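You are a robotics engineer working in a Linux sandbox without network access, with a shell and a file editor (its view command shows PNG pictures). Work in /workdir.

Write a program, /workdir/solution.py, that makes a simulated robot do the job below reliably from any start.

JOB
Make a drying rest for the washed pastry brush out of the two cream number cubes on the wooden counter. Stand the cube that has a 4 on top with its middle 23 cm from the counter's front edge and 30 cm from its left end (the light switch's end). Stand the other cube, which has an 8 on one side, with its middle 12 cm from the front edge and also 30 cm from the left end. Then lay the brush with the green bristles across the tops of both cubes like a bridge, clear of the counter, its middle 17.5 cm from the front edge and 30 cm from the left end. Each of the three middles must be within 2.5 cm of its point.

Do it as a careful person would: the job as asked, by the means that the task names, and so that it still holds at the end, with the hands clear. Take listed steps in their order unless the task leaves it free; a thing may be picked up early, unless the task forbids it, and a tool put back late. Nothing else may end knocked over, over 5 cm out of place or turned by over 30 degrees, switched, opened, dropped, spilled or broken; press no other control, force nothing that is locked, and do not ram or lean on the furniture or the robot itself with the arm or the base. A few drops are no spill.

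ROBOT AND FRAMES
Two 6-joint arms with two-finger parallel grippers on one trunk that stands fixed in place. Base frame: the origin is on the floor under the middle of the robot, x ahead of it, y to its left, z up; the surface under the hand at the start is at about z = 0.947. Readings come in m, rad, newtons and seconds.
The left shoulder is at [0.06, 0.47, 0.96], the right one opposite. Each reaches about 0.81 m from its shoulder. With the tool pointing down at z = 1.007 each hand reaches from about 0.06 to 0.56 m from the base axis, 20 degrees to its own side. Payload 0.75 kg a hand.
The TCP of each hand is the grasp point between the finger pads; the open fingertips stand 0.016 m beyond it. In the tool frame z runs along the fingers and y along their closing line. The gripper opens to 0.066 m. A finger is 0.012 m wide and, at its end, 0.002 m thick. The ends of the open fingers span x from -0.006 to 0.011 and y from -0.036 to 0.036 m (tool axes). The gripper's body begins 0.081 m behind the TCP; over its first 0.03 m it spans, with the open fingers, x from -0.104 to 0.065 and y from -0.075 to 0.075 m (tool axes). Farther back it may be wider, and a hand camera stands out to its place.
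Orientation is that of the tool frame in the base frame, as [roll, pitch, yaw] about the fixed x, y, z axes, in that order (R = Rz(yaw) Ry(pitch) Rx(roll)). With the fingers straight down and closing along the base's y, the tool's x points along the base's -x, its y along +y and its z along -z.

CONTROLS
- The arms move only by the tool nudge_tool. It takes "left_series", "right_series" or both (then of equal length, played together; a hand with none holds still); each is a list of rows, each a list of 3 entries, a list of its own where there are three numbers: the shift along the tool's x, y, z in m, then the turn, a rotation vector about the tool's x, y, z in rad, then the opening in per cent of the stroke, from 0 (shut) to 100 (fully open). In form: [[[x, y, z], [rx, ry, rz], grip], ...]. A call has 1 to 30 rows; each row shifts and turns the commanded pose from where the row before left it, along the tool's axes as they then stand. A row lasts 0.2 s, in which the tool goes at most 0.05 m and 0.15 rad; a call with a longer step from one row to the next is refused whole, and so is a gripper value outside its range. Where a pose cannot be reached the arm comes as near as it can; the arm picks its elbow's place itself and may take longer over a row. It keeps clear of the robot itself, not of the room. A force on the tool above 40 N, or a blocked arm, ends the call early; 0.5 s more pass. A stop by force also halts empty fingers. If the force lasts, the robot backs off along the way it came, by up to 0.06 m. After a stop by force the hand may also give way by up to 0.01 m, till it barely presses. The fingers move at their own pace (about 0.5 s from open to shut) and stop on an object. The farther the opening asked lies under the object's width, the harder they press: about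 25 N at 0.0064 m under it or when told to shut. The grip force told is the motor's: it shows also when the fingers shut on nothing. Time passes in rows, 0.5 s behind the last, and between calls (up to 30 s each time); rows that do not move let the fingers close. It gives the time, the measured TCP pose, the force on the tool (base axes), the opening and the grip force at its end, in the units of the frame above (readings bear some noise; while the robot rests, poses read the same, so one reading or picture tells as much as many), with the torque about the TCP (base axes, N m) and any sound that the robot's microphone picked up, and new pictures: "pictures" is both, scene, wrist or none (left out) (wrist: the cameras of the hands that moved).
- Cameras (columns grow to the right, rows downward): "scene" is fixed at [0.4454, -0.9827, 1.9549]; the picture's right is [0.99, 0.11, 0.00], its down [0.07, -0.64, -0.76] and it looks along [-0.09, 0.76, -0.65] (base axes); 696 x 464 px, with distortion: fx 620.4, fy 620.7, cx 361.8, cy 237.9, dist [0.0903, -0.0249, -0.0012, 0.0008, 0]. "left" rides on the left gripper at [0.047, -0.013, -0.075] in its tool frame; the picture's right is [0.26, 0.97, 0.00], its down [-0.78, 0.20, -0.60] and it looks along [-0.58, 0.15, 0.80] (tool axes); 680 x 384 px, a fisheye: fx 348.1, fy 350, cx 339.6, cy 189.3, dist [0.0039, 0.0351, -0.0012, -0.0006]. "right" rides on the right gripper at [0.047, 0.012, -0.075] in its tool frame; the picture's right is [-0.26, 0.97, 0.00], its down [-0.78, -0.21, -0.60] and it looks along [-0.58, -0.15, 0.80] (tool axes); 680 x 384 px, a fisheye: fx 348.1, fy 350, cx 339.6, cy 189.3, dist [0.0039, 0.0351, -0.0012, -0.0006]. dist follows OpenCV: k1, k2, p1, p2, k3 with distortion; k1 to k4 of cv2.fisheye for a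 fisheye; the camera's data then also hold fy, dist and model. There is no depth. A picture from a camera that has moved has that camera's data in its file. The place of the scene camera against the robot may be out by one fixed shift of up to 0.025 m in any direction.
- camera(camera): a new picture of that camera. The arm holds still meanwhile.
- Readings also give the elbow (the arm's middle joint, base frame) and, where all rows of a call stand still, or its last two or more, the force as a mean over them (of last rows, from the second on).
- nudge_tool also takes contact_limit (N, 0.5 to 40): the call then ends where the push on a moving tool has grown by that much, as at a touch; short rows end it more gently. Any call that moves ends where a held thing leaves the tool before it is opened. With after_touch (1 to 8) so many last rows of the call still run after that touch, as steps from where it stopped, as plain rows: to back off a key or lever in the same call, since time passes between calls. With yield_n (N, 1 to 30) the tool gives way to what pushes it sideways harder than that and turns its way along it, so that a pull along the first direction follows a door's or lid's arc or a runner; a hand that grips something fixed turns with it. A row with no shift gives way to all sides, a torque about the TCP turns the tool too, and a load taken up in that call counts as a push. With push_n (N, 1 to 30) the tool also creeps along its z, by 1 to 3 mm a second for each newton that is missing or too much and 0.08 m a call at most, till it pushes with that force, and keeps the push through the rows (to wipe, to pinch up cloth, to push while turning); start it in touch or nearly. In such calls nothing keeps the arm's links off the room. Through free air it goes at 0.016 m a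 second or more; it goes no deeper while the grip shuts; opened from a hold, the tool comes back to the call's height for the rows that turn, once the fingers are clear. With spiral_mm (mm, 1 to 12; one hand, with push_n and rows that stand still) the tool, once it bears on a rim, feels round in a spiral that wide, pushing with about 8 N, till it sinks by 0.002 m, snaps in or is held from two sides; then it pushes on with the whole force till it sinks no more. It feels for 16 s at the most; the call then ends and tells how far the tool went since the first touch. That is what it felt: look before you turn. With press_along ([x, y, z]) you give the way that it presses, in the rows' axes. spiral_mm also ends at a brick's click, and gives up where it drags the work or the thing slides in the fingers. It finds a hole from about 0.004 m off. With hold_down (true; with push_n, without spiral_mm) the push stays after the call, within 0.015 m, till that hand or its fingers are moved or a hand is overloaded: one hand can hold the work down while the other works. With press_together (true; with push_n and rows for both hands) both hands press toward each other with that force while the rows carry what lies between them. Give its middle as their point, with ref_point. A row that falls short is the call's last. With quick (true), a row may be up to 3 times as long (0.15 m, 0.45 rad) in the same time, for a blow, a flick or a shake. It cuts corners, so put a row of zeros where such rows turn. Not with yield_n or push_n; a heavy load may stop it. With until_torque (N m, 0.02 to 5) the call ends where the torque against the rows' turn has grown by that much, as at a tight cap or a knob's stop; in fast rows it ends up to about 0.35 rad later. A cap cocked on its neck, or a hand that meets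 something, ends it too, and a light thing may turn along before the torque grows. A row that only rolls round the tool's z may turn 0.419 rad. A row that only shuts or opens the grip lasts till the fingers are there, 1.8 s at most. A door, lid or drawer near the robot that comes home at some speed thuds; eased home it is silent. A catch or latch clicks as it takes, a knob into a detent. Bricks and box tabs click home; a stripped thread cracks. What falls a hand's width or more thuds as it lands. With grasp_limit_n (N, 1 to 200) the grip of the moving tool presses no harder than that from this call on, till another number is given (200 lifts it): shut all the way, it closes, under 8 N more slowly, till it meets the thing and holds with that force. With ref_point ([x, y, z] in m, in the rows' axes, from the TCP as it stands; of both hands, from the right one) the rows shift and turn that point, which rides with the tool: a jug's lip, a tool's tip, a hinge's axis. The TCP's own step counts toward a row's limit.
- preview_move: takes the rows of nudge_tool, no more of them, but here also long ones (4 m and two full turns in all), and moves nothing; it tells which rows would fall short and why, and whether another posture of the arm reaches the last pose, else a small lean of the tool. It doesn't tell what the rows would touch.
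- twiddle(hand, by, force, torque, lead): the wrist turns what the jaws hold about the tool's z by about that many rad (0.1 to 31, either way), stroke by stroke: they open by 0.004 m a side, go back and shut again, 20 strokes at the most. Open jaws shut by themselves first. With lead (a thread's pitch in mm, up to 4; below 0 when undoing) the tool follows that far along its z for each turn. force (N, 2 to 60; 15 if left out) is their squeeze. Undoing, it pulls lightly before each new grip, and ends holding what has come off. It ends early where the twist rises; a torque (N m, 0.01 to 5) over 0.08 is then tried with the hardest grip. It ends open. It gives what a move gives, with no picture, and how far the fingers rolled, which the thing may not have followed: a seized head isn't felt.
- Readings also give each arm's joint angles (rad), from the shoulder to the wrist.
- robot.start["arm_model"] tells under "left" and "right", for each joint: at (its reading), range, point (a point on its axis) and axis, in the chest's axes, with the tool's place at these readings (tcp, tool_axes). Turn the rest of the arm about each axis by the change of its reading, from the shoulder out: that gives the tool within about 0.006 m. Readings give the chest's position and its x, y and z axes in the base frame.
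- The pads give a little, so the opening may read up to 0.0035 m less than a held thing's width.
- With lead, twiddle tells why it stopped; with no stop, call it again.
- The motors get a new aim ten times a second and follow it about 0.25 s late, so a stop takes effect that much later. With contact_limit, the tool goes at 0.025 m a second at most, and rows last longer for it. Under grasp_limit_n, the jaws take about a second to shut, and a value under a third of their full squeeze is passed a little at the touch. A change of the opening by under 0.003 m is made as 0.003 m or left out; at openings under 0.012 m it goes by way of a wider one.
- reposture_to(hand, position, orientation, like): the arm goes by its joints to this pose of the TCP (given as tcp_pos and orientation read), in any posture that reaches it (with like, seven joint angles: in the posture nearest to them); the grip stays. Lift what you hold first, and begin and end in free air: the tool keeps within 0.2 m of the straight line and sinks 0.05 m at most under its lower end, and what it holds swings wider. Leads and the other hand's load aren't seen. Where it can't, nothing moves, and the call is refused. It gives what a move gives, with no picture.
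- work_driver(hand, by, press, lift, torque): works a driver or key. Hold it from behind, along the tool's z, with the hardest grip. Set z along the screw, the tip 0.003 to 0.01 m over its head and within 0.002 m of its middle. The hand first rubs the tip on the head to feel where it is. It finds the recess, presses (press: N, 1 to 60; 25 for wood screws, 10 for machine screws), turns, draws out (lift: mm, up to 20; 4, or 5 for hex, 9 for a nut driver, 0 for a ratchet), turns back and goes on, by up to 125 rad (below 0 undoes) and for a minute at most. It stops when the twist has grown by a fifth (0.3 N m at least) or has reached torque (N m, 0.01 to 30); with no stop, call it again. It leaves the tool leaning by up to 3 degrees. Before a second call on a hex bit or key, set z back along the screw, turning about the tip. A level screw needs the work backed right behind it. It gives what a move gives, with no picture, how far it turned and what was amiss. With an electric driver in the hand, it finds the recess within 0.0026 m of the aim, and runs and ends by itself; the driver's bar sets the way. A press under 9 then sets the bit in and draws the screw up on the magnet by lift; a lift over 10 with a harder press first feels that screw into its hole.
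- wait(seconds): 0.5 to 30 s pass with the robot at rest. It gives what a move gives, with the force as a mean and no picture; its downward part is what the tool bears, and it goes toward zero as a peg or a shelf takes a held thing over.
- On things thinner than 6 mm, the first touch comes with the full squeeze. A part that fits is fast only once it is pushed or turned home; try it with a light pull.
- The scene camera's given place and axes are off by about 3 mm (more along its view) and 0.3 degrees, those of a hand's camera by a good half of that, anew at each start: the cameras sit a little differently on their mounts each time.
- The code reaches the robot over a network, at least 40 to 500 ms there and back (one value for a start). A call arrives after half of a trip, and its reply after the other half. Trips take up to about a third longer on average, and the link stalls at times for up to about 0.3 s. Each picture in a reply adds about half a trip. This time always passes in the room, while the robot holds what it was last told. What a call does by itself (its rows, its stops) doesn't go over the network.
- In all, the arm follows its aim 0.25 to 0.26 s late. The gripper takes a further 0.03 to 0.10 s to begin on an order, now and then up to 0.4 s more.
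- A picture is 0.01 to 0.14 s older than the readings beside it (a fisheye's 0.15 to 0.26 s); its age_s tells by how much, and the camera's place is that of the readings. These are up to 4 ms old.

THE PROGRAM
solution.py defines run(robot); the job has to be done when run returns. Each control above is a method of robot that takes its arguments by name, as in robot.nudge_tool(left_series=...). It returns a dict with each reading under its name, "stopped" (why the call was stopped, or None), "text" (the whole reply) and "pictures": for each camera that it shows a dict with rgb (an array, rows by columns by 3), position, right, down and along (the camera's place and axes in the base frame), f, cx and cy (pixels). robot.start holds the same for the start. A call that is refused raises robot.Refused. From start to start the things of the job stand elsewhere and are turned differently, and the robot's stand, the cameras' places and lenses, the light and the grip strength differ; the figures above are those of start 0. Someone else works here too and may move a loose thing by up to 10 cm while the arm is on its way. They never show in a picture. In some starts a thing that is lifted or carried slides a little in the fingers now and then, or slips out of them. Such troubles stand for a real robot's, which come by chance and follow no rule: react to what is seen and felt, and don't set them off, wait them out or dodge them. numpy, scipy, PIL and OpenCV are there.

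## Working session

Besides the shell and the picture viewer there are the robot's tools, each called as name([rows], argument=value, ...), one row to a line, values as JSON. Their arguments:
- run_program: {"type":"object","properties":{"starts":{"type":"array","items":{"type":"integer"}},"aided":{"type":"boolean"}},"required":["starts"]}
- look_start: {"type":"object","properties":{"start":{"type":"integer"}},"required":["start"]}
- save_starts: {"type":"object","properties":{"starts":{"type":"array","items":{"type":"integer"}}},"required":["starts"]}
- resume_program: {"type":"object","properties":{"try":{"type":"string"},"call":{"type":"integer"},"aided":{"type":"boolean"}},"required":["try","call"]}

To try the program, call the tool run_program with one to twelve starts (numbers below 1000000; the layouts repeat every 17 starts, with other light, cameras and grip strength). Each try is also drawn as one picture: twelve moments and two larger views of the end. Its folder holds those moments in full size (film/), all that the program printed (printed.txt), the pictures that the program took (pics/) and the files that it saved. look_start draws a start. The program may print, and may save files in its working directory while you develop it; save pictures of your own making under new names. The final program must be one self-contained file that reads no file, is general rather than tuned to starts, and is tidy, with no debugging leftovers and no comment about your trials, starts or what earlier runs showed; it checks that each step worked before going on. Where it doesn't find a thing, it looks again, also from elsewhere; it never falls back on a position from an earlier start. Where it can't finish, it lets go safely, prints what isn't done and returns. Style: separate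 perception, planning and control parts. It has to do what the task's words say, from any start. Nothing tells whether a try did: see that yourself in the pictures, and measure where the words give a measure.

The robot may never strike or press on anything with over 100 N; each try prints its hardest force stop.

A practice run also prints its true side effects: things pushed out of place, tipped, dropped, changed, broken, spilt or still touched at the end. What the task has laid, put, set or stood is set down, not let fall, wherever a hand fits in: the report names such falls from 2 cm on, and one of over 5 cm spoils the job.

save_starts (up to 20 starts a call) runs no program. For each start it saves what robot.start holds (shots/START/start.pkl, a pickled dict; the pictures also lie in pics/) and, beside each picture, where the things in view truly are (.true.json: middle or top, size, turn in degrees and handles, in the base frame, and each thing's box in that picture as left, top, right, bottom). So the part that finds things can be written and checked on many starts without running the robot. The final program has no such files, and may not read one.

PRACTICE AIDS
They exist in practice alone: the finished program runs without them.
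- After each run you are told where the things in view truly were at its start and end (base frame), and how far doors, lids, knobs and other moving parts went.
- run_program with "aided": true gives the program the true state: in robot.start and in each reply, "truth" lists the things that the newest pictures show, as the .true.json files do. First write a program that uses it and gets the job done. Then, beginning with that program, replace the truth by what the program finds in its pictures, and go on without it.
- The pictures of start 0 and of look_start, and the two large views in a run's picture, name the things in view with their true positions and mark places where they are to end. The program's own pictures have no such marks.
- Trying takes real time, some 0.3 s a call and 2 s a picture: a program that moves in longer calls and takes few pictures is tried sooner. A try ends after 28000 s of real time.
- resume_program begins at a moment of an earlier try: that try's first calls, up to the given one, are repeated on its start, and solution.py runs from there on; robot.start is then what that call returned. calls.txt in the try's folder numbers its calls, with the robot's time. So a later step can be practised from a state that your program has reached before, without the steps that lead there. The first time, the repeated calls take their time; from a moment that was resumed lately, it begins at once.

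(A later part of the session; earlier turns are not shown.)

```bash
cd /workdir && cat src/e_world.py src/f_plan.py
```

```text
# ======================================================================================
# Perception: what is known of the things
# ======================================================================================

def kind_of(name):
    return "cube" if name in CUBES else "brush"


def height_over_counter(name, pose):
    return pose[2, 3] - HALF_SIZES[kind_of(name)][2] - COUNTER_Z


def bridges(brush, cubes):
    """Whether the brush, seen from above, runs over both cubes with its middle between them."""
    local = to_local(brush, [cube[:3, 3] for cube in cubes])
    return (len(cubes) == 2 and local[0, 0] * local[1, 0] < 0
            and (np.abs(local[:, :2]) < (BRUSH_HALF[0] + 0.01, CUBE_SIZE / 2)).all())


class World:
    """The last known poses of the things, and which of them have to be seen anew."""

    def __init__(self):
        self.survey = Survey()
        self.things = {}
        self.unsure = set(GOALS)
        self.seen_by = {}
        self.border_looks = [0, 0]

    @property
    def counter(self):
        return self.survey.counter

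    @property
    def cubes(self):
        return [self.things[name] for name in CUBES if name in self.things]

    def observe(self, views, with_borders=False, held=None):
        sightings, borders = {}, []
        for view in views:
            view.pose = self.survey.camera_pose(view)
            found = self._name_cubes(find_cubes(view, self.cubes))
            found["brush"] = self._see_brush(view) if held != "brush" else None
            for name, sighting in found.items():
                if sighting and name != held and self._is_plausible(sighting):
                    sightings.setdefault(name, []).append(sighting)
            if with_borders:
                borders += filter(self._fits_counter, find_borders(view, self.counter))
        sightings = {name: self._agreeing(found) for name, found in sightings.items()}
        self.things.update(self.survey.update(views, sightings, borders))
        self.seen_by = {name: {s.view.camera for s in found} for name, found in sightings.items()}
        self.unsure -= set(sightings)
        for border in borders:
            self.border_looks[border.axis] += border.view.tool is not None

    def _name_cubes(self, cubes):
        """Tell the cubes apart by the digit on top and by where each was last."""
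        def doubt(name, cube):
            known = self.things.get(name)
            distance = 0.1 if known is None else min(flat_distance(known, cube.pose), 0.16)
            return distance / 0.1 - np.clip(cube.fourness / 0.2, -1, 1) * (1 if name == "four" else -1)

        named = {}
        for name, cube in sorted(itertools.product(CUBES, cubes), key=lambda pair: doubt(*pair)):
            if name not in named and all(cube is not other for other in named.values()):
                if doubt(name, cube) < (1.7 if named else 0.9):
                    named[name] = cube
        return named

    def _see_brush(self, view):
        expected = self.things.get("brush")
        if len(self.cubes) == 2 and flat_distance(*self.cubes) < 2 * BRUSH_HALF[0]:
            brush = find_brush(view, CUBE_SIZE, expected)
            if brush and bridges(brush.resting_pose, self.cubes):
                return brush
        return find_brush(view, 0.0, expected)

    def _is_plausible(self, sighting):
        if sighting.view.tool is not None and sighting.range > 0.48:
            return False
        depth, left, _ = to_local(self.counter, sighting.pose[:3, 3])
        return min(self.border_looks) == 0 or (-0.04 < depth < FREE_DEPTH + 0.03 and left < 0.04)

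    def _fits_counter(self, border):
        offset = abs(np.median(border.errors(self.counter, border.view.pose)))
        if border.view.tool is None:
            return min(self.border_looks) > 0 and offset < 0.03
        return offset < 0.06 or not self.border_looks[border.axis]

    @staticmethod
    def _agreeing(sightings):
        """The closest sighting first, then those that do not contradict it."""
        closest = min(sightings, key=lambda sighting: sighting.range)
        return [closest] + [s for s in sightings if s is not closest and s.level == closest.level
                            and flat_distance(s.resting_pose, closest.resting_pose) < 0.07]


# ======================================================================================
# Planning: stances of a hand. A stance is x, y, z of the TCP, heading, and tilt outward.
# ======================================================================================

UPPER_ARM, FOREARM, WRIST_TO_TCP = 0.306, 0.300, 0.200
LONGEST_REACH = 0.592
CARRY_CLEARANCE = 0.03
HOVER = 0.08


@dataclass(frozen=True)
class Grasp:
    """How a kind of thing is taken."""
    opening: float
    widths: tuple       # what the opening reads with the thing in it
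    symmetry: float     # turns of the hand by this angle give the same grasp
    tilts: tuple
    stand_off: float    # how far back the hand hovers to have the whole thing in view


GRASPS = {"cube": Grasp(FULL_OPENING, (0.043, 0.055), np.pi / 2, (0.0, 0.26, 0.52, 0.75, 0.92), 0.03),
          "brush": Grasp(0.052, (0.009, 0.028), np.pi, (0.0, 0.2, 0.4, 0.6, 0.75), 0.07)}


def stance_pose(stance):
    heading, tilt = stance[3:]
    rotation = rotation_of(heading * UP) @ rotation_of((0, -tilt, 0)) @ np.diag([-1.0, 1.0, -1.0])
    return make_pose(rotation, stance[:3])


def unwound(side, stance):
    """The stance with its heading counted the way that the wrist can roll."""
    outward = bearing(side, stance)
    return np.r_[stance[:3], outward + wrap(stance[3] - outward), stance[4]]


def stance_of(side, pose):
    heading = np.arctan2(-pose[0, 1], pose[1, 1])
    forward = pose[0, 2] * np.cos(heading) + pose[1, 2] * np.sin(heading)
    return unwound(side, np.r_[pose[:3, 3], heading, np.arctan2(forward, -pose[2, 2])])


def raised(stance, height, back=0.0):
    return stance + (-back * np.cos(stance[3]), -back * np.sin(stance[3]), height, 0, 0)


def grasp_stance(name, pose, heading, tilt):
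    """Cubes are held a little above their middle, the brush with the fingertips at its underside."""
    tips = FINGERTIP * np.cos(tilt) + 0.008 * np.sin(tilt)
    above_middle = 0.010 if name in CUBES else tips - BRUSH_HALF[2]
    return np.r_[pose[:3, 3] + above_middle * UP, heading, tilt]


def hover_stance(name, grasp):
    height = HOVER + (0.0 if name in CUBES else 0.015)
    return raised(grasp, height, GRASPS[kind_of(name)].stand_off + height * np.tan(grasp[4]))


def park_stance(side):
    return np.r_[SHOULDERS[side] + (0.24, 0.0, 0.19), 0.0, 0.0]


def wrist_offset(side, pose):
    return pose[:3, 3] - WRIST_TO_TCP * pose[:3, 2] - SHOULDERS[side]


def spare_reach(side, stance):
    """How much farther the arm could stretch; negative where a joint forbids the stance."""
    pose = stance_pose(stance)
    wrist = wrist_offset(side, pose)
    distance, radius = np.linalg.norm(wrist), np.hypot(*wrist[:2])
    if distance > LONGEST_REACH or radius < 0.13 or abs(wrap(stance[3] - bearing(side, stance))) > 2.6:
        return -1.0
    slope = np.arcsin(wrist[2] / distance) - np.arccos(
        (distance ** 2 + FOREARM ** 2 - UPPER_ARM ** 2) / (2 * distance * FOREARM))
    forearm = np.r_[wrist[:2] / radius * np.cos(slope), np.sin(slope)]
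    return LONGEST_REACH - distance if 0.3 < np.arccos(forearm @ pose[:3, 2]) < 2.1 else -1.0


def within_reach(side, pose):
    wrist = wrist_offset(side, pose)
    return displaced(pose, -unit(wrist) * max(0.0, np.linalg.norm(wrist) - LONGEST_REACH))


def line_of(start, end, step):
    """Stances from start to end that set off and arrive gently."""
    change = end - start
    count = max(np.linalg.norm(change[:3]) / step, np.linalg.norm(change[3:]) / (3.5 * step))
    shares = np.linspace(0, 1, int(count) + 2)[1:, None]
    return start + change * (1 - np.cos(np.pi * shares)) / 2


# ======================================================================================
# Planning: keeping clear
# ======================================================================================

def box_points(low, high, step):
    return grid(*[np.linspace(a, b, int((b - a) / step) + 2) for a, b in zip(low, high)]).reshape(-1, 3)


def hand_points(opening):
    """Points on the fingers and on the gripper's body, in the tool frame."""
    parts = [box_points((-0.104, -0.075, -0.111), (0.065, 0.075, -0.081), 0.022)]
    for side in (-1, 1):
        sections = finger_corners(side, opening)
        parts += [np.linspace(a, b, 7).reshape(-1, 3) for a, b in zip(sections, sections[1:])]
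    return np.vstack(parts)


HAND_POINTS = {kind: hand_points(grasp.opening) for kind, grasp in GRASPS.items()}
THING_POINTS = {kind: box_points(-half, half, 0.015) for kind, half in HALF_SIZES.items()}


def obstacles(world, but):
    """The other things, and what stands along the wall, as boxes: pose and half sizes."""
    boxes = [(pose, HALF_SIZES[kind_of(name)]) for name, pose in world.things.items() if name != but]
    return boxes + [(world.counter @ flat_pose(FREE_DEPTH + 0.5, 0, 0, 0), np.array([0.5, 3, 1]))]


def clearance(points, boxes):
    return min(np.linalg.norm(np.maximum(np.abs(to_local(pose, points)) - half, 0), axis=1).min()
               for pose, half in boxes)


def neighbour(world, name, pose, room):
    """Another thing that is closer than room to this thing at this pose, if there is one."""
    points = transform(pose, THING_POINTS[kind_of(name)])
    gaps = {other: clearance(points, [(place, HALF_SIZES[kind_of(other)])])
            for other, place in world.things.items() if other != name}
    return min(gaps, key=gaps.get) if gaps and min(gaps.values()) < room else None


def carry_path(world, name, in_hand, start, end):
    """Stances from over start to over end: low, but clear of everything on the way."""
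    kind, boxes = kind_of(name), obstacles(world, name)[:-1]
    points = np.vstack([HAND_POINTS[kind], transform(in_hand, THING_POINTS[kind])])
    lowest = min(start[2], end[2]) + CARRY_CLEARANCE
    path = np.vstack([start, line_of(start, end, 0.016)])
    path[:, 2] = lowest
    path[[0, -1], 2] = start[2] + CARRY_CLEARANCE, end[2] + CARRY_CLEARANCE
    for stance in path if boxes else []:
        while (stance[2] < lowest + CUBE_SIZE + 0.01
               and clearance(transform(stance_pose(stance), points), boxes) < CARRY_CLEARANCE - 0.005):
            stance[2] += 0.005
    apart = np.linalg.norm(path[:, None, :2] - path[:, :2], axis=2)
    path[:, 2] = (path[:, 2] - 0.8 * np.maximum(apart - 0.02, 0)).max(axis=1)
    return path


# ======================================================================================
# Planning: the next move
# ======================================================================================

@dataclass
class Move:
    """One thing taken by one arm and set down elsewhere."""
    name: str
    side: str
    tilt: float
    heading: float
    end_heading: float
    end_pose: np.ndarray
    cost: float
    to_goal: bool = False


def holds(world, name, pose):
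    """The best way for each arm and tilt to hold the thing at this pose: cost and heading."""
    kind, boxes, best = kind_of(name), obstacles(world, name), {}
    grasp = GRASPS[kind]
    for side, tilt in itertools.product(SIDES, grasp.tilts):
        outward = bearing(side, pose[:3, 3])
        for turn in wrap(yaw_of(pose) - outward + np.arange(0, 6.2, grasp.symmetry)):
            stance = grasp_stance(name, pose, outward + turn, tilt)
            if abs(turn) > 1.9 or spare_reach(side, stance) < 0:
                continue
            hover = hover_stance(name, stance)
            spare = min(spare_reach(side, s) for s in (stance, hover, raised(stance, 0.045)))
            if spare < 0:
                continue
            room = min(clearance(transform(stance_pose(s), HAND_POINTS[kind]), boxes)
                       for s in np.linspace(stance, hover, 4))
            cost = 0.6 * tilt ** 2 + 0.3 * turn ** 2 + (0.02 / (spare + 0.012)) ** 2
            cost += (0.008 / (room + 1e-4)) ** 2
            if room > 0.004 and cost < best.get((side, tilt), (np.inf,))[0]:
                best[side, tilt] = (cost, outward + turn)
    return best


def best_move(name, start_holds, end_holds, end_pose, extra_cost=0.0):
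    return cheapest(Move(name, *key, heading, end_holds[key][1], end_pose,
                         cost + end_holds[key][0] + extra_cost)
                    for key, (cost, heading) in start_holds.items() if key in end_holds)


def cheapest(moves):
    return min(filter(None, moves), key=lambda move: move.cost, default=None)


def goal_pose(world, name):
    depth, from_left = GOALS[name]
    height = CUBE_SIZE / 2 if name in CUBES else CUBE_SIZE + BRUSH_HALF[2]
    return world.counter @ flat_pose(depth, -from_left, height, 0)


def miss(world, name):
    return flat_distance(world.things[name], goal_pose(world, name))


def goal_options(world, name):
    """Poses that fulfil the thing's goal, each with a cost for standing askew."""
    goal = goal_pose(world, name)
    if name in CUBES:
        return [(displaced(goal, turn=turn * UP), 0.8 * abs(turn)) for turn in np.radians([0, -30, 30])]
    back, front = ((world.things[cube] if is_done(world, cube, TOLERANCE) else goal_pose(world, cube))[:3, 3]
                   for cube in CUBES)
    middle = (goal[:2, 3] + (back[:2] + front[:2]) / 2) / 2
    return [(flat_pose(*middle, goal[2, 3], np.arctan2(*(back - front)[1::-1])), 0.0)]


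def free_poses(world, name):
    """Poses on the bare front part of the counter, away from the goals and the other things."""
    depths, turns = ((0.11, 0.17, 0.23), (0, 45)) if name in CUBES else ((0.14, 0.19), (0, -30, 30))
    for depth, from_left, turn in itertools.product(depths, np.arange(0.1, 1.1, 0.04), turns):
        pose = world.counter @ flat_pose(depth, -from_left, HALF_SIZES[kind_of(name)][2], np.radians(turn))
        points = transform(pose, THING_POINTS[kind_of(name)])
        goals = [(goal_pose(world, cube), HALF_SIZES["cube"]) for cube in CUBES]
        if clearance(points, goals) > 0.07 and not neighbour(world, name, pose, 0.05):
            yield pose


def plan_move(world, name, straight_to_goal):
    """The move to the goal, or else to a free place from which some arm can go on to the goal."""
    start = holds(world, name, world.things[name])
    ends = [(holds(world, name, pose), pose, cost) for pose, cost in goal_options(world, name)]
    direct = cheapest(best_move(name, start, *end) for end in ends) if straight_to_goal else None
    if direct:
        direct.to_goal = True
        if direct.cost < 3.0:
            return direct
    moves = [direct]
    for pose in free_poses(world, name) if start else []:
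        there = holds(world, name, pose)
        onward = cheapest(best_move(name, there, *end) for end in ends)
        detour = 1.5 + flat_distance(pose, world.things[name]) + flat_distance(pose, ends[0][1])
        if onward or not straight_to_goal:
            moves.append(best_move(name, start, there, pose, detour + (onward.cost if onward else 5.0)))
    return cheapest(moves)


def brush_is_up(world):
    return height_over_counter("brush", world.things["brush"]) > CUBE_SIZE / 2


def is_done(world, name, allowance):
    if name == "brush" and not (brush_is_up(world) and bridges(world.things[name], world.cubes)):
        return False
    return miss(world, name) < allowance


def in_the_way(world, name):
    """The thing that has to make room before this one can go to its goal, if any."""
    if name not in CUBES:
        return None
    if brush_is_up(world):
        return "brush"
    blocker = neighbour(world, name, goal_pose(world, name), 0.04)
    return None if blocker in CUBES and is_done(world, blocker, TOLERANCE) else blocker


def plan_step(world, name):
    """The next move toward this thing's goal: its own, or that of a thing that hems it in."""
    blocker = in_the_way(world, name)
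    mover = blocker or name
    move = plan_move(world, mover, straight_to_goal=blocker is None)
    hemming = neighbour(world, mover, world.things[mover], 0.08)
    if move is None and hemming and not brush_is_up(world) and not is_done(world, hemming, TOLERANCE):
        move = plan_move(world, hemming, straight_to_goal=False)
    return move


def place_is_ready(world, move):
    if move.name == "brush" and move.to_goal:
        return bridges(move.end_pose, world.cubes)
    return not neighbour(world, move.name, move.end_pose, 0.008)


def holding_stance(move, in_hand):
    """Where the hand is when the thing in it stands at the move's end."""
    stance = np.r_[move.end_pose[:3, 3], move.end_heading, move.tilt]
    stance[:3] -= stance_pose(stance)[:3, :3] @ in_hand[:3, 3]
    return unwound(move.side, stance)


def border_vantage(world, turn):
    """Stances of the left hand: along the front edge toward the end, over the end, and back."""
    depth, from_left, height, heading = [(0.05, 0.24, 0.16, 1.5), (0.15, 0.05, 0.14, 0.0),
                                         (0.05, 0.17, 0.15, -1.4), (0.13, 0.16, 0.16, 0.8)][turn % 4]
    return np.r_[transform(world.counter, (depth, -from_left, height)), yaw_of(world.counter) + heading, 0]


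def search_vantages(world):
    """Sides and stances to look from, the nearest to where a missing thing was last seen first."""
    vantages = [(side, np.r_[SHOULDERS[side] + (0.34 * np.cos(heading), 0.34 * np.sin(heading), 0.17),
                             heading, 0.0])
                for side, heading in [("left", -0.9), ("left", -0.4), ("left", 0.2), ("left", 0.8),
                                      ("left", -1.25), ("right", 1.0), ("right", 0.5)]]
    last_seen = [world.things[name] for name in sorted(world.unsure) if name in world.things]
    if last_seen:
        vantages.sort(key=lambda v: np.linalg.norm((raised(v[1], 0, -0.15)[:3] - last_seen[0][:3, 3])[:2]))
    return vantages
```

```bash
cd /workdir && cat src/g_control.py src/z_debug.py dev/build.sh dev/fails.py dev/lib.py
```

```text
# ======================================================================================
# Control: one arm
# ======================================================================================

class Mishap(Exception):
    """A move did not go as planned; the hand withdraws and looks again."""


class GiveUp(Exception):
    """The job cannot be finished."""


def tool_reading(reply, side):
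    rotation = Rotation.from_euler("xyz", reply[f"{side}_orientation"]).as_matrix()
    return make_pose(rotation, reply[f"{side}_tcp_pos"])


def rows_through(poses, grip):
    rows = []
    for before, after in zip(poses, poses[1:]):
        step = np.linalg.inv(before) @ after
        shift, turn = step[:3, 3], vector_of(step[:3, :3])
        count = int(max(np.linalg.norm(shift) / 0.045, np.linalg.norm(turn) / 0.14)) + 1
        rows += [[(shift @ rotation_of(turn * k / count) / count).tolist(), (turn / count).tolist(), grip]
                 for k in range(count)]
    return rows


class Arm:
    """Moves are steps from the pose read, so repeating one makes up for sag and friction."""

    def __init__(self, job, side):
        self.job, self.side, self.survey = job, side, job.world.survey
        self.opening = FULL_OPENING
        self.held = None

    def reading(self, name):
        return self.job.reply[f"{self.side}_{name}"]

    @property
    def pose(self):
        return self.survey.true_tool(self.side, tool_reading(self.job.reply, self.side))

    @property
    def stance(self):
        return stance_of(self.side, self.pose)

    def _send(self, poses, **options):
        rows = rows_through(poses, 100 * self.opening / FULL_OPENING)
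        for first in range(0, len(rows), 30):
            self.job.reply = self.job.robot.nudge_tool(
                **{f"{self.side}_series": rows[first:first + 30]}, **options)
            if self.held and not self.has(self.held):
                raise Mishap(f"{LABELS[self.held]} left the fingers")
            if self.job.reply["stopped"]:
                raise Mishap(f"the {self.side} arm was stopped: {self.job.reply['stopped']}")

    def has(self, name):
        least, most = GRASPS[kind_of(name)].widths
        return least < self.reading("grip_width") < most

    def follow(self, stances, **options):
        poses = [within_reach(self.side, self.survey.read_tool(self.side, stance_pose(stance)))
                 for stance in stances]
        self._send([tool_reading(self.job.reply, self.side)] + poses, **options)

    def move_to(self, stance, step=0.025, **options):
        self.follow(line_of(self.stance, unwound(self.side, stance), step), **options)

    def settle_at(self, stance, across=0.004, height=0.006, **options):
        """Correct the stance until it is right, or as right as the joints' friction lets it be."""
        for _ in range(4):
            error = unwound(self.side, stance) - self.stance
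            if (np.linalg.norm(error[:2]) < across and abs(error[2]) < height
                    and np.abs(error[3:]).max() < 0.03):
                return
            self.move_to(stance, **options)

    def shift(self, vector, **options):
        read = tool_reading(self.job.reply, self.side)
        self._send([read, displaced(read, vector)], **options)

    def set_opening(self, opening):
        self.opening = opening
        self.shift(np.zeros(3))

    def let_go(self, opening):
        self.held = None
        self.set_opening(opening)

    def touch_down(self, z):
        """Sink in small steps until something bears the hand, near the height z, then ease off."""
        step, free_force, lag = 0.003, None, 0.0
        self.shift(-UP * max(self.pose[2, 3] - z - 0.014, 0.0), contact_limit=25)
        for _ in range(20):
            before = self.pose[2, 3]
            self.shift(-UP * step)
            sunk, force = before - self.pose[2, 3], self.reading("contact_force")[2]
            if sunk > 0.7 * step:
                free_force, lag = force, 0.0
            else:
                lag += step - sunk
            borne = free_force is not None and lag > 0.003 and force - free_force > 4
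            if borne or (lag > 0.003 and force > 24):
                self.shift(UP * min(lag, 0.006))
                return
            if self.pose[2, 3] < z - 0.015:
                break
        raise Mishap("nothing was felt where the hand should have touched")

    def rise(self):
        """Straight up to where the hand passes over everything on the counter."""
        for _ in range(3):
            missing = COUNTER_Z + CUBE_SIZE + 0.06 - self.pose[2, 3]
            if missing > 0.012:
                self.move_to(raised(self.stance, missing, missing * np.tan(self.stance[4])), step=0.015)

    def travel_to(self, stance):
        self.rise()
        self.move_to(stance)


# ======================================================================================
# Control: the job
# ======================================================================================

class Job:
    MOST_MOVES = 18

    def __init__(self, robot):
        self.robot, self.reply = robot, robot.start
        self.world = World()
        self.arms = {side: Arm(self, side) for side in SIDES}
        self.placings = dict.fromkeys(GOALS, 0)

    def carry_out(self):
        views = [self._view(camera, picture) for camera, picture in self.robot.start["pictures"].items()]
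        self.world.observe(views)
        self.survey_counter(views)
        for _ in range(self.MOST_MOVES):
            try:
                self.search()
                name = self.next_thing() or self.final_check()
                if name is None:
                    return
                move = plan_step(self.world, name)
                if move is None:
                    raise GiveUp(f"no arm can bring {LABELS[name]} to its place")
                self.transfer(move)
            except Mishap as mishap:
                print(f"Looking again: {mishap}.")
                self.withdraw()
        raise GiveUp("too many attempts")

    def next_thing(self):
        """The first thing that is not in its place. Bettering a place is tried only so often."""
        def allowance(name):
            settled = self.placings[name] >= 3 or (name in CUBES and self.placings["brush"])
            return 0.021 if settled else 0.012 + 0.002 * self.placings[name]

        return next((name for name in GOALS if not is_done(self.world, name, allowance(name))), None)

    def final_check(self):
        """See all three things once more with the hands away."""
        self.world.unsure = set(GOALS)
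        self.look("left")
        self.park()
        self.look("left")
        self.search()
        self.park()
        return self.next_thing()

    # ---- looking ----

    def _view(self, camera, picture):
        if camera == "scene":
            return View(picture, camera)
        return View(picture, camera, tool_reading(self.reply, camera), self.reply[f"{camera}_grip_width"])

    def look(self, side, with_borders=False):
        self.reply = self.robot.wait(seconds=0.5)
        views = [self._view(camera, self.robot.camera(camera=camera)["pictures"][camera])
                 for camera in ("scene", side)]
        self.world.observe(views, with_borders, held=self.arms[side].held)
        return views

    def survey_counter(self, views):
        world, arm = self.world, self.arms["left"]
        if not world.things:
            self.search()
            views = self.look("left")
        world.survey.counter = guess_counter(views, world.things.values())
        self.park(but="left")
        for turn in range(8):
            vantage = border_vantage(world, turn)
            if spare_reach("left", vantage) >= 0:
                arm.travel_to(vantage)
                self.look("left", with_borders=True)
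            if turn >= 2 and min(world.border_looks) >= 2:
                return
            if turn % 2 and not world.border_looks[LEFT_END]:
                world.survey.counter = world.counter @ flat_pose(0, 0.12, 0, 0)
        if not min(world.border_looks):
            raise GiveUp("the counter's front left corner was not found")

    def search(self):
        """Look from one place after another until no thing is in doubt."""
        for side, vantage in search_vantages(self.world) * 2:
            if not self.world.unsure:
                return
            self.park(but=side)
            self.arms[side].travel_to(vantage)
            self.look(side)
        if self.world.unsure:
            raise GiveUp(" and ".join(LABELS[name] for name in sorted(self.world.unsure)) + " not found")

    # ---- moving ----

    def park(self, but=None):
        for side, arm in self.arms.items():
            if side != but and np.linalg.norm(arm.stance[:3] - park_stance(side)[:3]) > 0.08:
                arm.travel_to(park_stance(side))

    def transfer(self, move):
        self.park(but=move.side)
        grasp = self.reach_for(move)
        if grasp is None:
            return
        back = replace(move, end_pose=self.world.things[move.name], end_heading=grasp[3], to_goal=False)
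        in_hand = self.take(move, grasp)
        self.carry(back, move, in_hand)
        self.look(move.side)
        if not place_is_ready(self.world, move):
            self.carry(move, back, in_hand)
            move = back
        self.set_down(move, in_hand)

    def aim(self, move, planned):
        """Look, and give the grasp for the thing as it now lies; None if it has gone elsewhere."""
        self.look(move.side)
        seen_by, pose = self.world.seen_by.get(move.name, set()), self.world.things[move.name]
        turn = wrap(yaw_of(pose) - planned[3], GRASPS[kind_of(move.name)].symmetry)
        grasp = grasp_stance(move.name, pose, planned[3] + turn, move.tilt)
        if np.linalg.norm(grasp[:3] - planned[:3]) > 0.03 or abs(turn) > 0.3:
            return None
        if move.side not in seen_by:
            self.world.unsure.add(move.name)
            raise Mishap(f"the hand's camera does not show {LABELS[move.name]}")
        return grasp if place_is_ready(self.world, move) else None

    def reach_for(self, move):
        """Bring the open fingers round the thing, aiming anew at each stage."""
        name, arm = move.name, self.arms[move.side]
        grasp = grasp_stance(name, self.world.things[name], move.heading, move.tilt)
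        arm.opening = GRASPS[kind_of(name)].opening
        arm.travel_to(hover_stance(name, grasp))
        grasp = self.aim(move, grasp)
        if grasp is None:
            return None
        hover = hover_stance(name, grasp)
        entry = grasp + (hover - grasp) * (0.6 if name in CUBES else 0.42)
        arm.move_to(entry, step=0.015)
        arm.settle_at(entry)
        aimed = self.aim(move, grasp)
        if aimed is None:
            return None
        arm.settle_at(entry + aimed - grasp, across=0.003)
        if name in CUBES:
            arm.move_to(aimed, step=0.01, contact_limit=22)
            arm.settle_at(aimed, across=0.006, contact_limit=22)
        else:
            arm.move_to(raised(aimed, 0.016), step=0.01, contact_limit=22)
            arm.touch_down(aimed[2])
        return self.aim(move, aimed)

    def take(self, move, grasp):
        """Shut the fingers. Gives the thing's pose in the tool frame."""
        name, arm = move.name, self.arms[move.side]
        in_hand = np.linalg.inv(stance_pose(grasp)) @ self.world.things[name]
        in_hand[:3, 3] = to_local(arm.pose, self.world.things[name][:3, 3]) * (1, 0, 1)
        self.world.unsure.add(name)
        arm.set_opening(0.0)
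        if not arm.has(name):
            raise Mishap(f"the fingers missed {LABELS[name]}")
        arm.held = name
        return in_hand

    def carry(self, origin, move, in_hand):
        """From the end of one move to just over the end of another."""
        arm = self.arms[move.side]
        path = carry_path(self.world, move.name, in_hand,
                          holding_stance(origin, in_hand), holding_stance(move, in_hand))
        try:
            arm.move_to(path[0], step=0.012)
            arm.settle_at(path[0], across=0.01)
            arm.follow(path[1:])
            arm.settle_at(path[-1], across=0.003)
        finally:
            carried = arm.pose @ in_hand
            self.world.things[move.name] = flat_pose(*carried[:2, 3], move.end_pose[2, 3], yaw_of(carried))

    def set_down(self, move, in_hand):
        name, arm = move.name, self.arms[move.side]
        end = holding_stance(move, in_hand)
        arm.settle_at(np.r_[end[:2], arm.stance[2], end[3:]], across=0.003)
        arm.touch_down(end[2])
        arm.let_go(GRASPS[kind_of(name)].opening)
        self.placings[name] += move.to_goal
        arm.move_to(hover_stance(name, arm.stance), step=0.015)
        self.look(move.side)

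    def withdraw(self):
        """Set down what is still held, lift the hands clear and look."""
        for side, arm in self.arms.items():
            if arm.held and arm.has(arm.held):
                with suppress(Mishap):
                    arm.shift(-UP * max(arm.pose[2, 3] - COUNTER_Z, 0.0), contact_limit=18)
            if arm.held or arm.pose[2, 3] < COUNTER_Z + 0.13:
                arm.let_go(FULL_OPENING)
                arm.move_to(hover_stance("brush", arm.stance), step=0.015)
                self.look(side)

    def unfinished(self):
        world = self.world
        return [LABELS[name] for name in GOALS if len(world.things) < len(GOALS) or name in world.unsure
                or not min(world.border_looks) or not is_done(world, name, TOLERANCE)]


def run(robot):
    job = Job(robot)
    try:
        job.carry_out()
    except (GiveUp, Mishap, robot.Refused) as reason:
        print(f"Stopping: {reason}.")
        with suppress(Mishap, robot.Refused):
            job.withdraw()
    for label in job.unfinished():
        print(f"Not done: {label} is not known to be in its place.")


# ---------------- development only ----------------
import pickle, time, traceback
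_LOG = open("log.txt", "w")
_REC = []
def _log(*a): print(*a, file=_LOG, flush=True)
_TRUE = {"four": "left date cube", "eight": "right date cube", "brush": "pastry brush"}
_truth = {}
class _Spy:
    def __init__(s, r): s.r = r; s.start = r.start; s.Refused = r.Refused; s._note(r.start); _REC.append(("start", {}, r.start))
    def _note(s, rep):
        for t in rep.get("truth") or []: _truth[t["name"]] = t
    def __getattr__(s, n):
        def call(**kw):
            rep = getattr(s.r, n)(**kw); _REC.append((n, kw, rep)); s._note(rep)
            if n == "nudge_tool":
                side = "left" if "left_series" in kw else "right"; rows = kw[side + "_series"]
                st = stance_of(side, tool_reading(rep, side))
                _log("    #%d t%.0f %s n%d d%.0f read %s h%.0f t%.0f F%s w%.1f %s" % (len(_REC) - 1, rep["clock"], side[0], len(rows), 1e3 * sum(np.linalg.norm(r[0]) for r in rows),
                     (st[:3] * 1e3).round(1), *np.degrees(st[3:]), rep[side + "_contact_force"], rep[side + "_grip_width"] * 1e3, rep["stopped"] or ""),
                     *[l for l in rep["text"].split("\n") if not l.startswith(("left", "right", "chest", "clock", "truth"))][:2])
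            return rep
        return call
_observe = World.observe
def _obs(self, views, *a, **k):
    _observe(self, views, *a, **k)
    o = []
    for n, cams in self.seen_by.items():
        p = self.things[n]; l = to_local(self.counter, p[:3, 3]); t = _truth.get(_TRUE[n])
        e = " e%s" % ((p[:3, 3] - t["centre"]) * 1e3).round().astype(int) if t else ""
        o.append("%s:%s (%.0f,%.0f)%s" % (n[0], "".join(sorted(c[0] for c in cams)), l[0] * 1e3, -l[1] * 1e3, e))
    c = self.counter
    _log("  LOOK #%d" % (len(_REC) - 1), " ".join(o), "| corner %.0f %.0f %.1f" % (c[0, 3] * 1e3, c[1, 3] * 1e3, np.degrees(yaw_of(c))), self.border_looks, sorted(self.unsure))
World.observe = _obs
def _wrap(cls, name):
    f = getattr(cls, name)
    def g(self, *a, **k):
        m = a[0] if a and isinstance(a[0], Move) else None
        _log(name.upper(), "%s %s t%.0f h%.0f>%.0f goal=%s end %s" % (m.name, m.side, *np.degrees([m.tilt, m.heading, m.end_heading]), m.to_goal, m.end_pose[:3, 3].round(3)) if name == "transfer" else (a if name == "touch_down" else ""))
        try: return f(self, *a, **k)
        except Mishap as e: _log("!! mishap in", name, e); raise
    setattr(cls, name, g)
for _n in ("transfer", "take", "carry", "set_down", "withdraw", "final_check"): _wrap(Job, _n)
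_wrap(Arm, "touch_down")
_run = run
def run(robot):
    spy = _Spy(robot)
    try: _run(spy)
    except Exception: _log(traceback.format_exc()); print(traceback.format_exc()[-600:])
    pickle.dump(_REC, open("rec.pkl", "wb"))
#!/bin/bash
cd /workdir
if [ "$1" = final ]; then cat src/[a-y]_*.py > solution.py; else cat src/[a-z]_*.py > solution.py; fi
python -m pyflakes solution.py 2>/dev/null; python -c "import ast;ast.parse(open('/workdir/solution.py').read())"
from lib import *
import re
def rec(run): return pickle.load(open(f'/workdir/runs/{run}/rec.pkl','rb'))
def look_at(R,k):
    """views of the look that ended with call k"""
    w=R[k-2][2]; return [view_of({**w,**R[j][2]},R[j][1]['camera']) for j in (k-1,k)]
def failed_looks(run):
    out=[];last=None
    for l in open(f'/workdir/runs/{run}/log.txt'):
        m=re.match(r'  LOOK #(\d+)',l)
        if m: last=int(m.group(1))
        if 'mishap in transfer' in l and 'camera does not' in l: out.append(last)
    return out
if __name__=='__main__':
    tiles=[]
    for run in sys.argv[1:]:
        R=rec(run); k=failed_looks(run)[0]; v=look_at(R,k)[1]; im=v.rgb.astype(np.uint8)
        cs,_=cv2.findContours(np.uint8(np.isnan(v.cream)),cv2.RETR_LIST,cv2.CHAIN_APPROX_NONE); cv2.drawContours(im,cs,-1,(255,0,255),1)
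        cv2.putText(im,f'{run} #{k}',(5,15),0,.5,(0,255,255),1); tiles.append(im)
    montage(tiles,2,scale=.8)
import glob, sys, types
sys.path.insert(0,'/workdir/dev')
from util import load, pickle, json, np, cv2, Rot
src=''.join(open(f).read() for f in sorted(glob.glob('/workdir/src/[a-y]_*.py')))
open('/workdir/dev/sol.py','w').write(src)
import sol as S
def tool_of(rep,side): return S.make_pose(Rot.from_euler('xyz',rep[side+'_orientation']).as_matrix(),rep[side+'_tcp_pos'])
def view_of(rep,cam):
    if cam=='scene': return S.View(rep['pictures'][cam],cam)
    return S.View(rep['pictures'][cam],cam,tool_of(rep,cam),rep[cam+'_grip_width'])
def draw(view,sights):
    im=view.rgb.astype(np.uint8).copy()
    for s in sights:
        for o in S.OUTLINES[s.kind](S.to_local(s.pose,view.eye)):
            for u in view.project(S.transform(s.pose,o.points)): cv2.circle(im,tuple(np.int32(u.round())),1,(255,0,0),-1)
        for u in s.edges.pixels: cv2.circle(im,tuple(np.int32(u.round())),1,(0,0,255),-1)
    return im
def montage(tiles,n=3,path='/workdir/dev/o.png',scale=1):
    h=max(t.shape[0] for t in tiles);w=max(t.shape[1] for t in tiles)
    tiles=[np.pad(t,((0,h-t.shape[0]),(0,w-t.shape[1]),(0,0))) for t in tiles]
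    while len(tiles)%n: tiles.append(tiles[0]*0)
    m=np.vstack([np.hstack(tiles[r*n:r*n+n]) for r in range(len(tiles)//n)])
    cv2.imwrite(path,cv2.resize(m,None,fx=scale,fy=scale,interpolation=cv2.INTER_AREA)[...,::-1])
```

```bash
cd /workdir && cat dev/t5.py && time python dev/t5.py | tail -70
```

```text
from lib import *
from t3 import CORNER
import time
for i in range(17):
    s,t=load(i); W=S.World(); x,y,a=CORNER[i]; W.survey.counter=S.flat_pose(x,y,.947,a)
    for n,k in (('four','left date cube'),('eight','right date cube'),('brush','pastry brush')):
        W.things[n]=S.flat_pose(*t[k]['centre'],np.radians(t[k]['yaw']+180))
    o='';t0=time.time()
    for _ in range(8):
        n=next((n for n in S.GOALS if not S.is_done(W,n,.012)),None)
        if n is None: break
        m=S.plan_step(W,n)
        if m is None: o+=' FAIL '+n; break
        l=S.to_local(W.counter,m.end_pose[:3,3])
        o+=' | %s %s t%.0f h%.0f>%.0f c%.1f%s'%(m.name[0],m.side[0],*np.degrees([m.tilt,m.heading,m.end_heading]),m.cost,'' if m.to_goal else ' ->(%.2f,%.2f)'%(l[0],-l[1]))
        W.things[m.name]=m.end_pose
    print(i,o,'%.1fs'%(time.time()-t0),[round(float(S.spare_reach('left',S.border_vantage(W,k))),2) for k in range(4)])
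print([round(float(S.spare_reach(s,v)),2) for s,v in S.search_vantages(W)],S.spare_reach('left',S.park_stance('left')))
0  | f l t15 h-39>-0 c0.6 | e r t53 h51>90 c1.6 | b r t34 h-0>0 c4.4 ->(0.14,0.42) | b l t34 h0>-0 c1.3 0.3s [0.09, 0.11, 0.13, 0.08]
1  | f l t0 h-13>0 c0.1 | e l t43 h-88>0 c1.0 | b l t0 h0>-0 c0.5 0.1s [0.16, 0.11, 0.18, 0.12]
2  | f l t15 h10>0 c0.3 | e l t53 h-80>0 c1.8 | b l t23 h-0>-0 c1.0 0.0s [0.13, 0.12, 0.16, 0.11]
3  | f l t15 h-4>0 c0.3 | e l t53 h-31>0 c1.7 | b l t23 h-0>-0 c0.8 0.0s [0.13, 0.12, 0.16, 0.11]
4  | b l t34 h-0>0 c3.0 ->(0.14,0.18) | f l t30 h-54>0 c1.0 | e l t53 h-25>-0 c1.7 | b l t11 h0>0 c0.6 0.3s [0.08, 0.08, 0.12, 0.06]
5  | f l t15 h19>-0 c0.3 | e l t43 h-84>0 c1.1 | b l t11 h0>0 c0.5 0.1s [0.15, 0.12, 0.17, 0.12]
6  | f l t30 h-21>-0 c0.5 | e r t30 h77>45 c3.6 ->(0.11,0.58) | e l t43 h-45>-0 c0.9 | b l t23 h-0>0 c0.8 0.6s [0.11, 0.08, 0.13, 0.07]
7  | f l t15 h-45>-0 c0.4 | e l t53 h-37>0 c1.4 | b l t11 h-0>0 c0.5 0.0s [0.15, 0.12, 0.17, 0.12]
8  | f l t15 h-0>-0 c0.2 | e r t30 h14>45 c3.0 ->(0.11,0.62) | e l t15 h-45>-0 c0.4 | b l t23 h-0>0 c0.7 0.5s [0.16, 0.11, 0.18, 0.12]
9  | f l t15 h-58>0 c0.5 | e l t53 h-6>0 c1.7 | b l t11 h0>-0 c0.7 0.0s [0.13, 0.12, 0.16, 0.11]
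10  | f l t15 h-7>0 c0.3 | e l t53 h-21>0 c1.6 | b l t11 h-0>-0 c0.7 0.0s [0.13, 0.12, 0.16, 0.11]
11  | f l t15 h-3>0 c0.3 | e r t30 h8>45 c3.1 ->(0.11,0.54) | e l t30 h-45>0 c0.6 | b l t11 h-0>-0 c0.8 0.6s [0.13, 0.12, 0.16, 0.11]
12  | f l t0 h50>45 c0.1 | e l t15 h-21>45 c0.3 | b l t0 h45>45 c0.4 0.1s [0.18, 0.09, 0.18, 0.12]
13  | f l t15 h7>0 c0.3 | e l t43 h-32>0 c1.0 | b l t11 h-0>-0 c0.8 0.0s [0.13, 0.12, 0.16, 0.11]
14  | b l t11 h-0>30 c2.8 ->(0.14,0.10) | f l t15 h-26>-0 c0.4 | e l t43 h-48>-0 c1.2 | b l t11 h30>0 c0.5 0.2s [0.11, 0.08, 0.13, 0.07]
15  | f l t15 h-36>0 c0.3 | e r t15 h66>45 c2.9 ->(0.11,0.58) | e l t30 h-45>0 c0.7 | b l t11 h-0>-0 c0.7 0.6s [0.13, 0.12, 0.16, 0.11]
16  | f l t0 h9>-0 c0.2 | e l t30 h-70>0 c0.6 | b l t0 h-0>0 c0.6 0.0s [0.15, 0.12, 0.17, 0.12]
[0.09, 0.09, 0.09, 0.09, 0.09, 0.09, 0.09] 0.1340698743257876
real	0m4.086s
user	0m4.187s
sys	0m0.087s
```

```bash
cd /workdir && for i in 0 1 2 3 4 5 6 7 8 9 10 11; do echo "== $i"; grep -E "^TRANSFER|mishap in transfer|Error" runs/008_start$i/log.txt | cut -c1-110 | head -8; done
```

```text
== 0
TRANSFER four left t15 h-38>-0 goal=True end [0.482 0.131 0.972]
TRANSFER eight right t53 h50>90 goal=True end [0.371 0.13  0.972]
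!! mishap in transfer the hand's camera does not show the cube with the 8 on a side
TRANSFER eight right t53 h52>90 goal=True end [0.37  0.132 0.972]
!! mishap in transfer the hand's camera does not show the cube with the 8 on a side
TRANSFER eight right t53 h52>90 goal=True end [0.371 0.134 0.972]
!! mishap in transfer the hand's camera does not show the cube with the 8 on a side
TRANSFER eight right t53 h55>60 goal=True end [0.371 0.135 0.972]
== 1
TRANSFER four left t0 h-12>-0 goal=True end [0.481 0.332 0.972]
TRANSFER eight left t43 h-88>-0 goal=True end [0.372 0.333 0.972]
!! mishap in transfer the hand's camera does not show the cube with the 8 on a side
TRANSFER eight left t43 h-89>-0 goal=True end [0.375 0.337 0.972]
TRANSFER eight left t30 h-42>0 goal=True end [0.376 0.337 0.972]
TRANSFER eight left t43 h-88>0 goal=True end [0.377 0.336 0.972]
!! mishap in transfer the left arm was stopped: stopped in row 7 (left hand): the force on the tool changed by
TRANSFER eight left t43 h-89>0 goal=True end [0.377 0.337 0.972]
== 2
TRANSFER four left t15 h11>0 goal=True end [0.479 0.231 0.972]
TRANSFER eight left t53 h-78>0 goal=True end [0.369 0.231 0.972]
== 3
TRANSFER four left t15 h-5>-1 goal=True end [0.48  0.23  0.972]
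TRANSFER eight left t53 h-33>-0 goal=True end [0.371 0.233 0.972]
!! mishap in transfer the hand's camera does not show the cube with the 8 on a side
TRANSFER eight left t53 h-31>-0 goal=True end [0.372 0.235 0.972]
!! mishap in transfer the hand's camera does not show the cube with the 8 on a side
TRANSFER eight left t53 h-32>-0 goal=True end [0.373 0.235 0.972]
!! mishap in transfer the hand's camera does not show the cube with the 8 on a side
TRANSFER eight left t53 h-32>-0 goal=True end [0.374 0.235 0.972]
== 4
TRANSFER eight left t53 h-27>-48 goal=False end [ 0.54  -0.013  0.972]
!! mishap in transfer the hand's camera does not show the cube with the 8 on a side
TRANSFER four left t53 h-55>-32 goal=True end [0.692 0.184 0.972]
== 5
TRANSFER four left t0 h18>-0 goal=True end [0.478 0.278 0.972]
TRANSFER eight left t43 h-84>-0 goal=True end [0.369 0.279 0.972]
!! mishap in transfer the hand's camera does not show the cube with the 8 on a side
TRANSFER eight left t43 h-85>-0 goal=True end [0.37  0.277 0.972]
!! mishap in transfer the hand's camera does not show the cube with the 8 on a side
TRANSFER eight left t43 h-85>-0 goal=True end [0.371 0.277 0.972]
!! mishap in transfer the hand's camera does not show the cube with the 8 on a side
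TRANSFER eight left t43 h-85>-0 goal=True end [0.371 0.277 0.972]
== 6
TRANSFER four left t30 h-23>1 goal=True end [0.536 0.237 0.972]
TRANSFER eight right t30 h77>46 goal=False end [ 0.421 -0.049  0.972]
TRANSFER eight left t43 h-48>1 goal=True end [0.428 0.232 0.972]
!! mishap in transfer the hand's camera does not show the cube with the 8 on a side
TRANSFER eight left t43 h-53>0 goal=True end [0.423 0.233 0.972]
== 7
TRANSFER four left t15 h-46>-0 goal=True end [0.482 0.282 0.972]
TRANSFER eight left t53 h-38>-0 goal=True end [0.372 0.282 0.972]
!! mishap in transfer the hand's camera does not show the cube with the 8 on a side
TRANSFER eight left t53 h-39>-0 goal=True end [0.372 0.282 0.972]
!! mishap in transfer the hand's camera does not show the cube with the 8 on a side
TRANSFER eight left t53 h-34>-0 goal=True end [0.372 0.28  0.972]
!! mishap in transfer the hand's camera does not show the cube with the 8 on a side
TRANSFER eight left t53 h-37>-0 goal=True end [0.372 0.28  0.972]
== 8
TRANSFER four left t15 h-0>-1 goal=True end [0.476 0.325 0.972]
TRANSFER eight right t30 h13>44 goal=False end [0.353 0.01  0.972]
!! mishap in transfer the hand's camera does not show the cube with the 8 on a side
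TRANSFER eight right t30 h13>44 goal=False end [0.354 0.01  0.972]
!! mishap in transfer the hand's camera does not show the cube with the 8 on a side
TRANSFER eight right t30 h13>44 goal=False end [0.354 0.009 0.972]
TRANSFER eight right t30 h71>44 goal=False end [0.354 0.008 0.972]
TRANSFER eight right t30 h15>44 goal=False end [0.355 0.009 0.972]
== 9
TRANSFER four left t15 h30>0 goal=True end [0.48  0.23  0.972]
TRANSFER eight left t53 h-5>0 goal=True end [0.369 0.231 0.972]
!! mishap in transfer the hand's camera does not show the cube with the 8 on a side
TRANSFER eight left t53 h-8>0 goal=True end [0.369 0.231 0.972]
!! mishap in transfer the hand's camera does not show the cube with the 8 on a side
TRANSFER eight left t53 h-6>0 goal=True end [0.369 0.233 0.972]
!! mishap in transfer the left arm was stopped: stopped in row 3 (left hand): the force on the tool changed by
TRANSFER eight left t53 h-87>0 goal=True end [0.368 0.234 0.972]
== 10
TRANSFER four left t15 h-7>-0 goal=True end [0.478 0.232 0.972]
TRANSFER eight left t53 h-19>-0 goal=True end [0.368 0.233 0.972]
!! mishap in transfer the hand's camera does not show the cube with the 8 on a side
TRANSFER eight left t53 h-19>-0 goal=True end [0.368 0.233 0.972]
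!! mishap in transfer the hand's camera does not show the cube with the 8 on a side
TRANSFER eight left t53 h-21>-0 goal=True end [0.368 0.233 0.972]
!! mishap in transfer the hand's camera does not show the cube with the 8 on a side
TRANSFER eight left t53 h-23>-0 goal=True end [0.369 0.234 0.972]
== 11
TRANSFER four left t15 h-2>0 goal=True end [0.482 0.233 0.972]
TRANSFER eight right t30 h8>45 goal=False end [ 0.361 -0.008  0.972]
TRANSFER eight left t30 h-43>0 goal=True end [0.369 0.237 0.972]
TRANSFER brush left t11 h0>-2 goal=True end [0.424 0.236 1.002]
```

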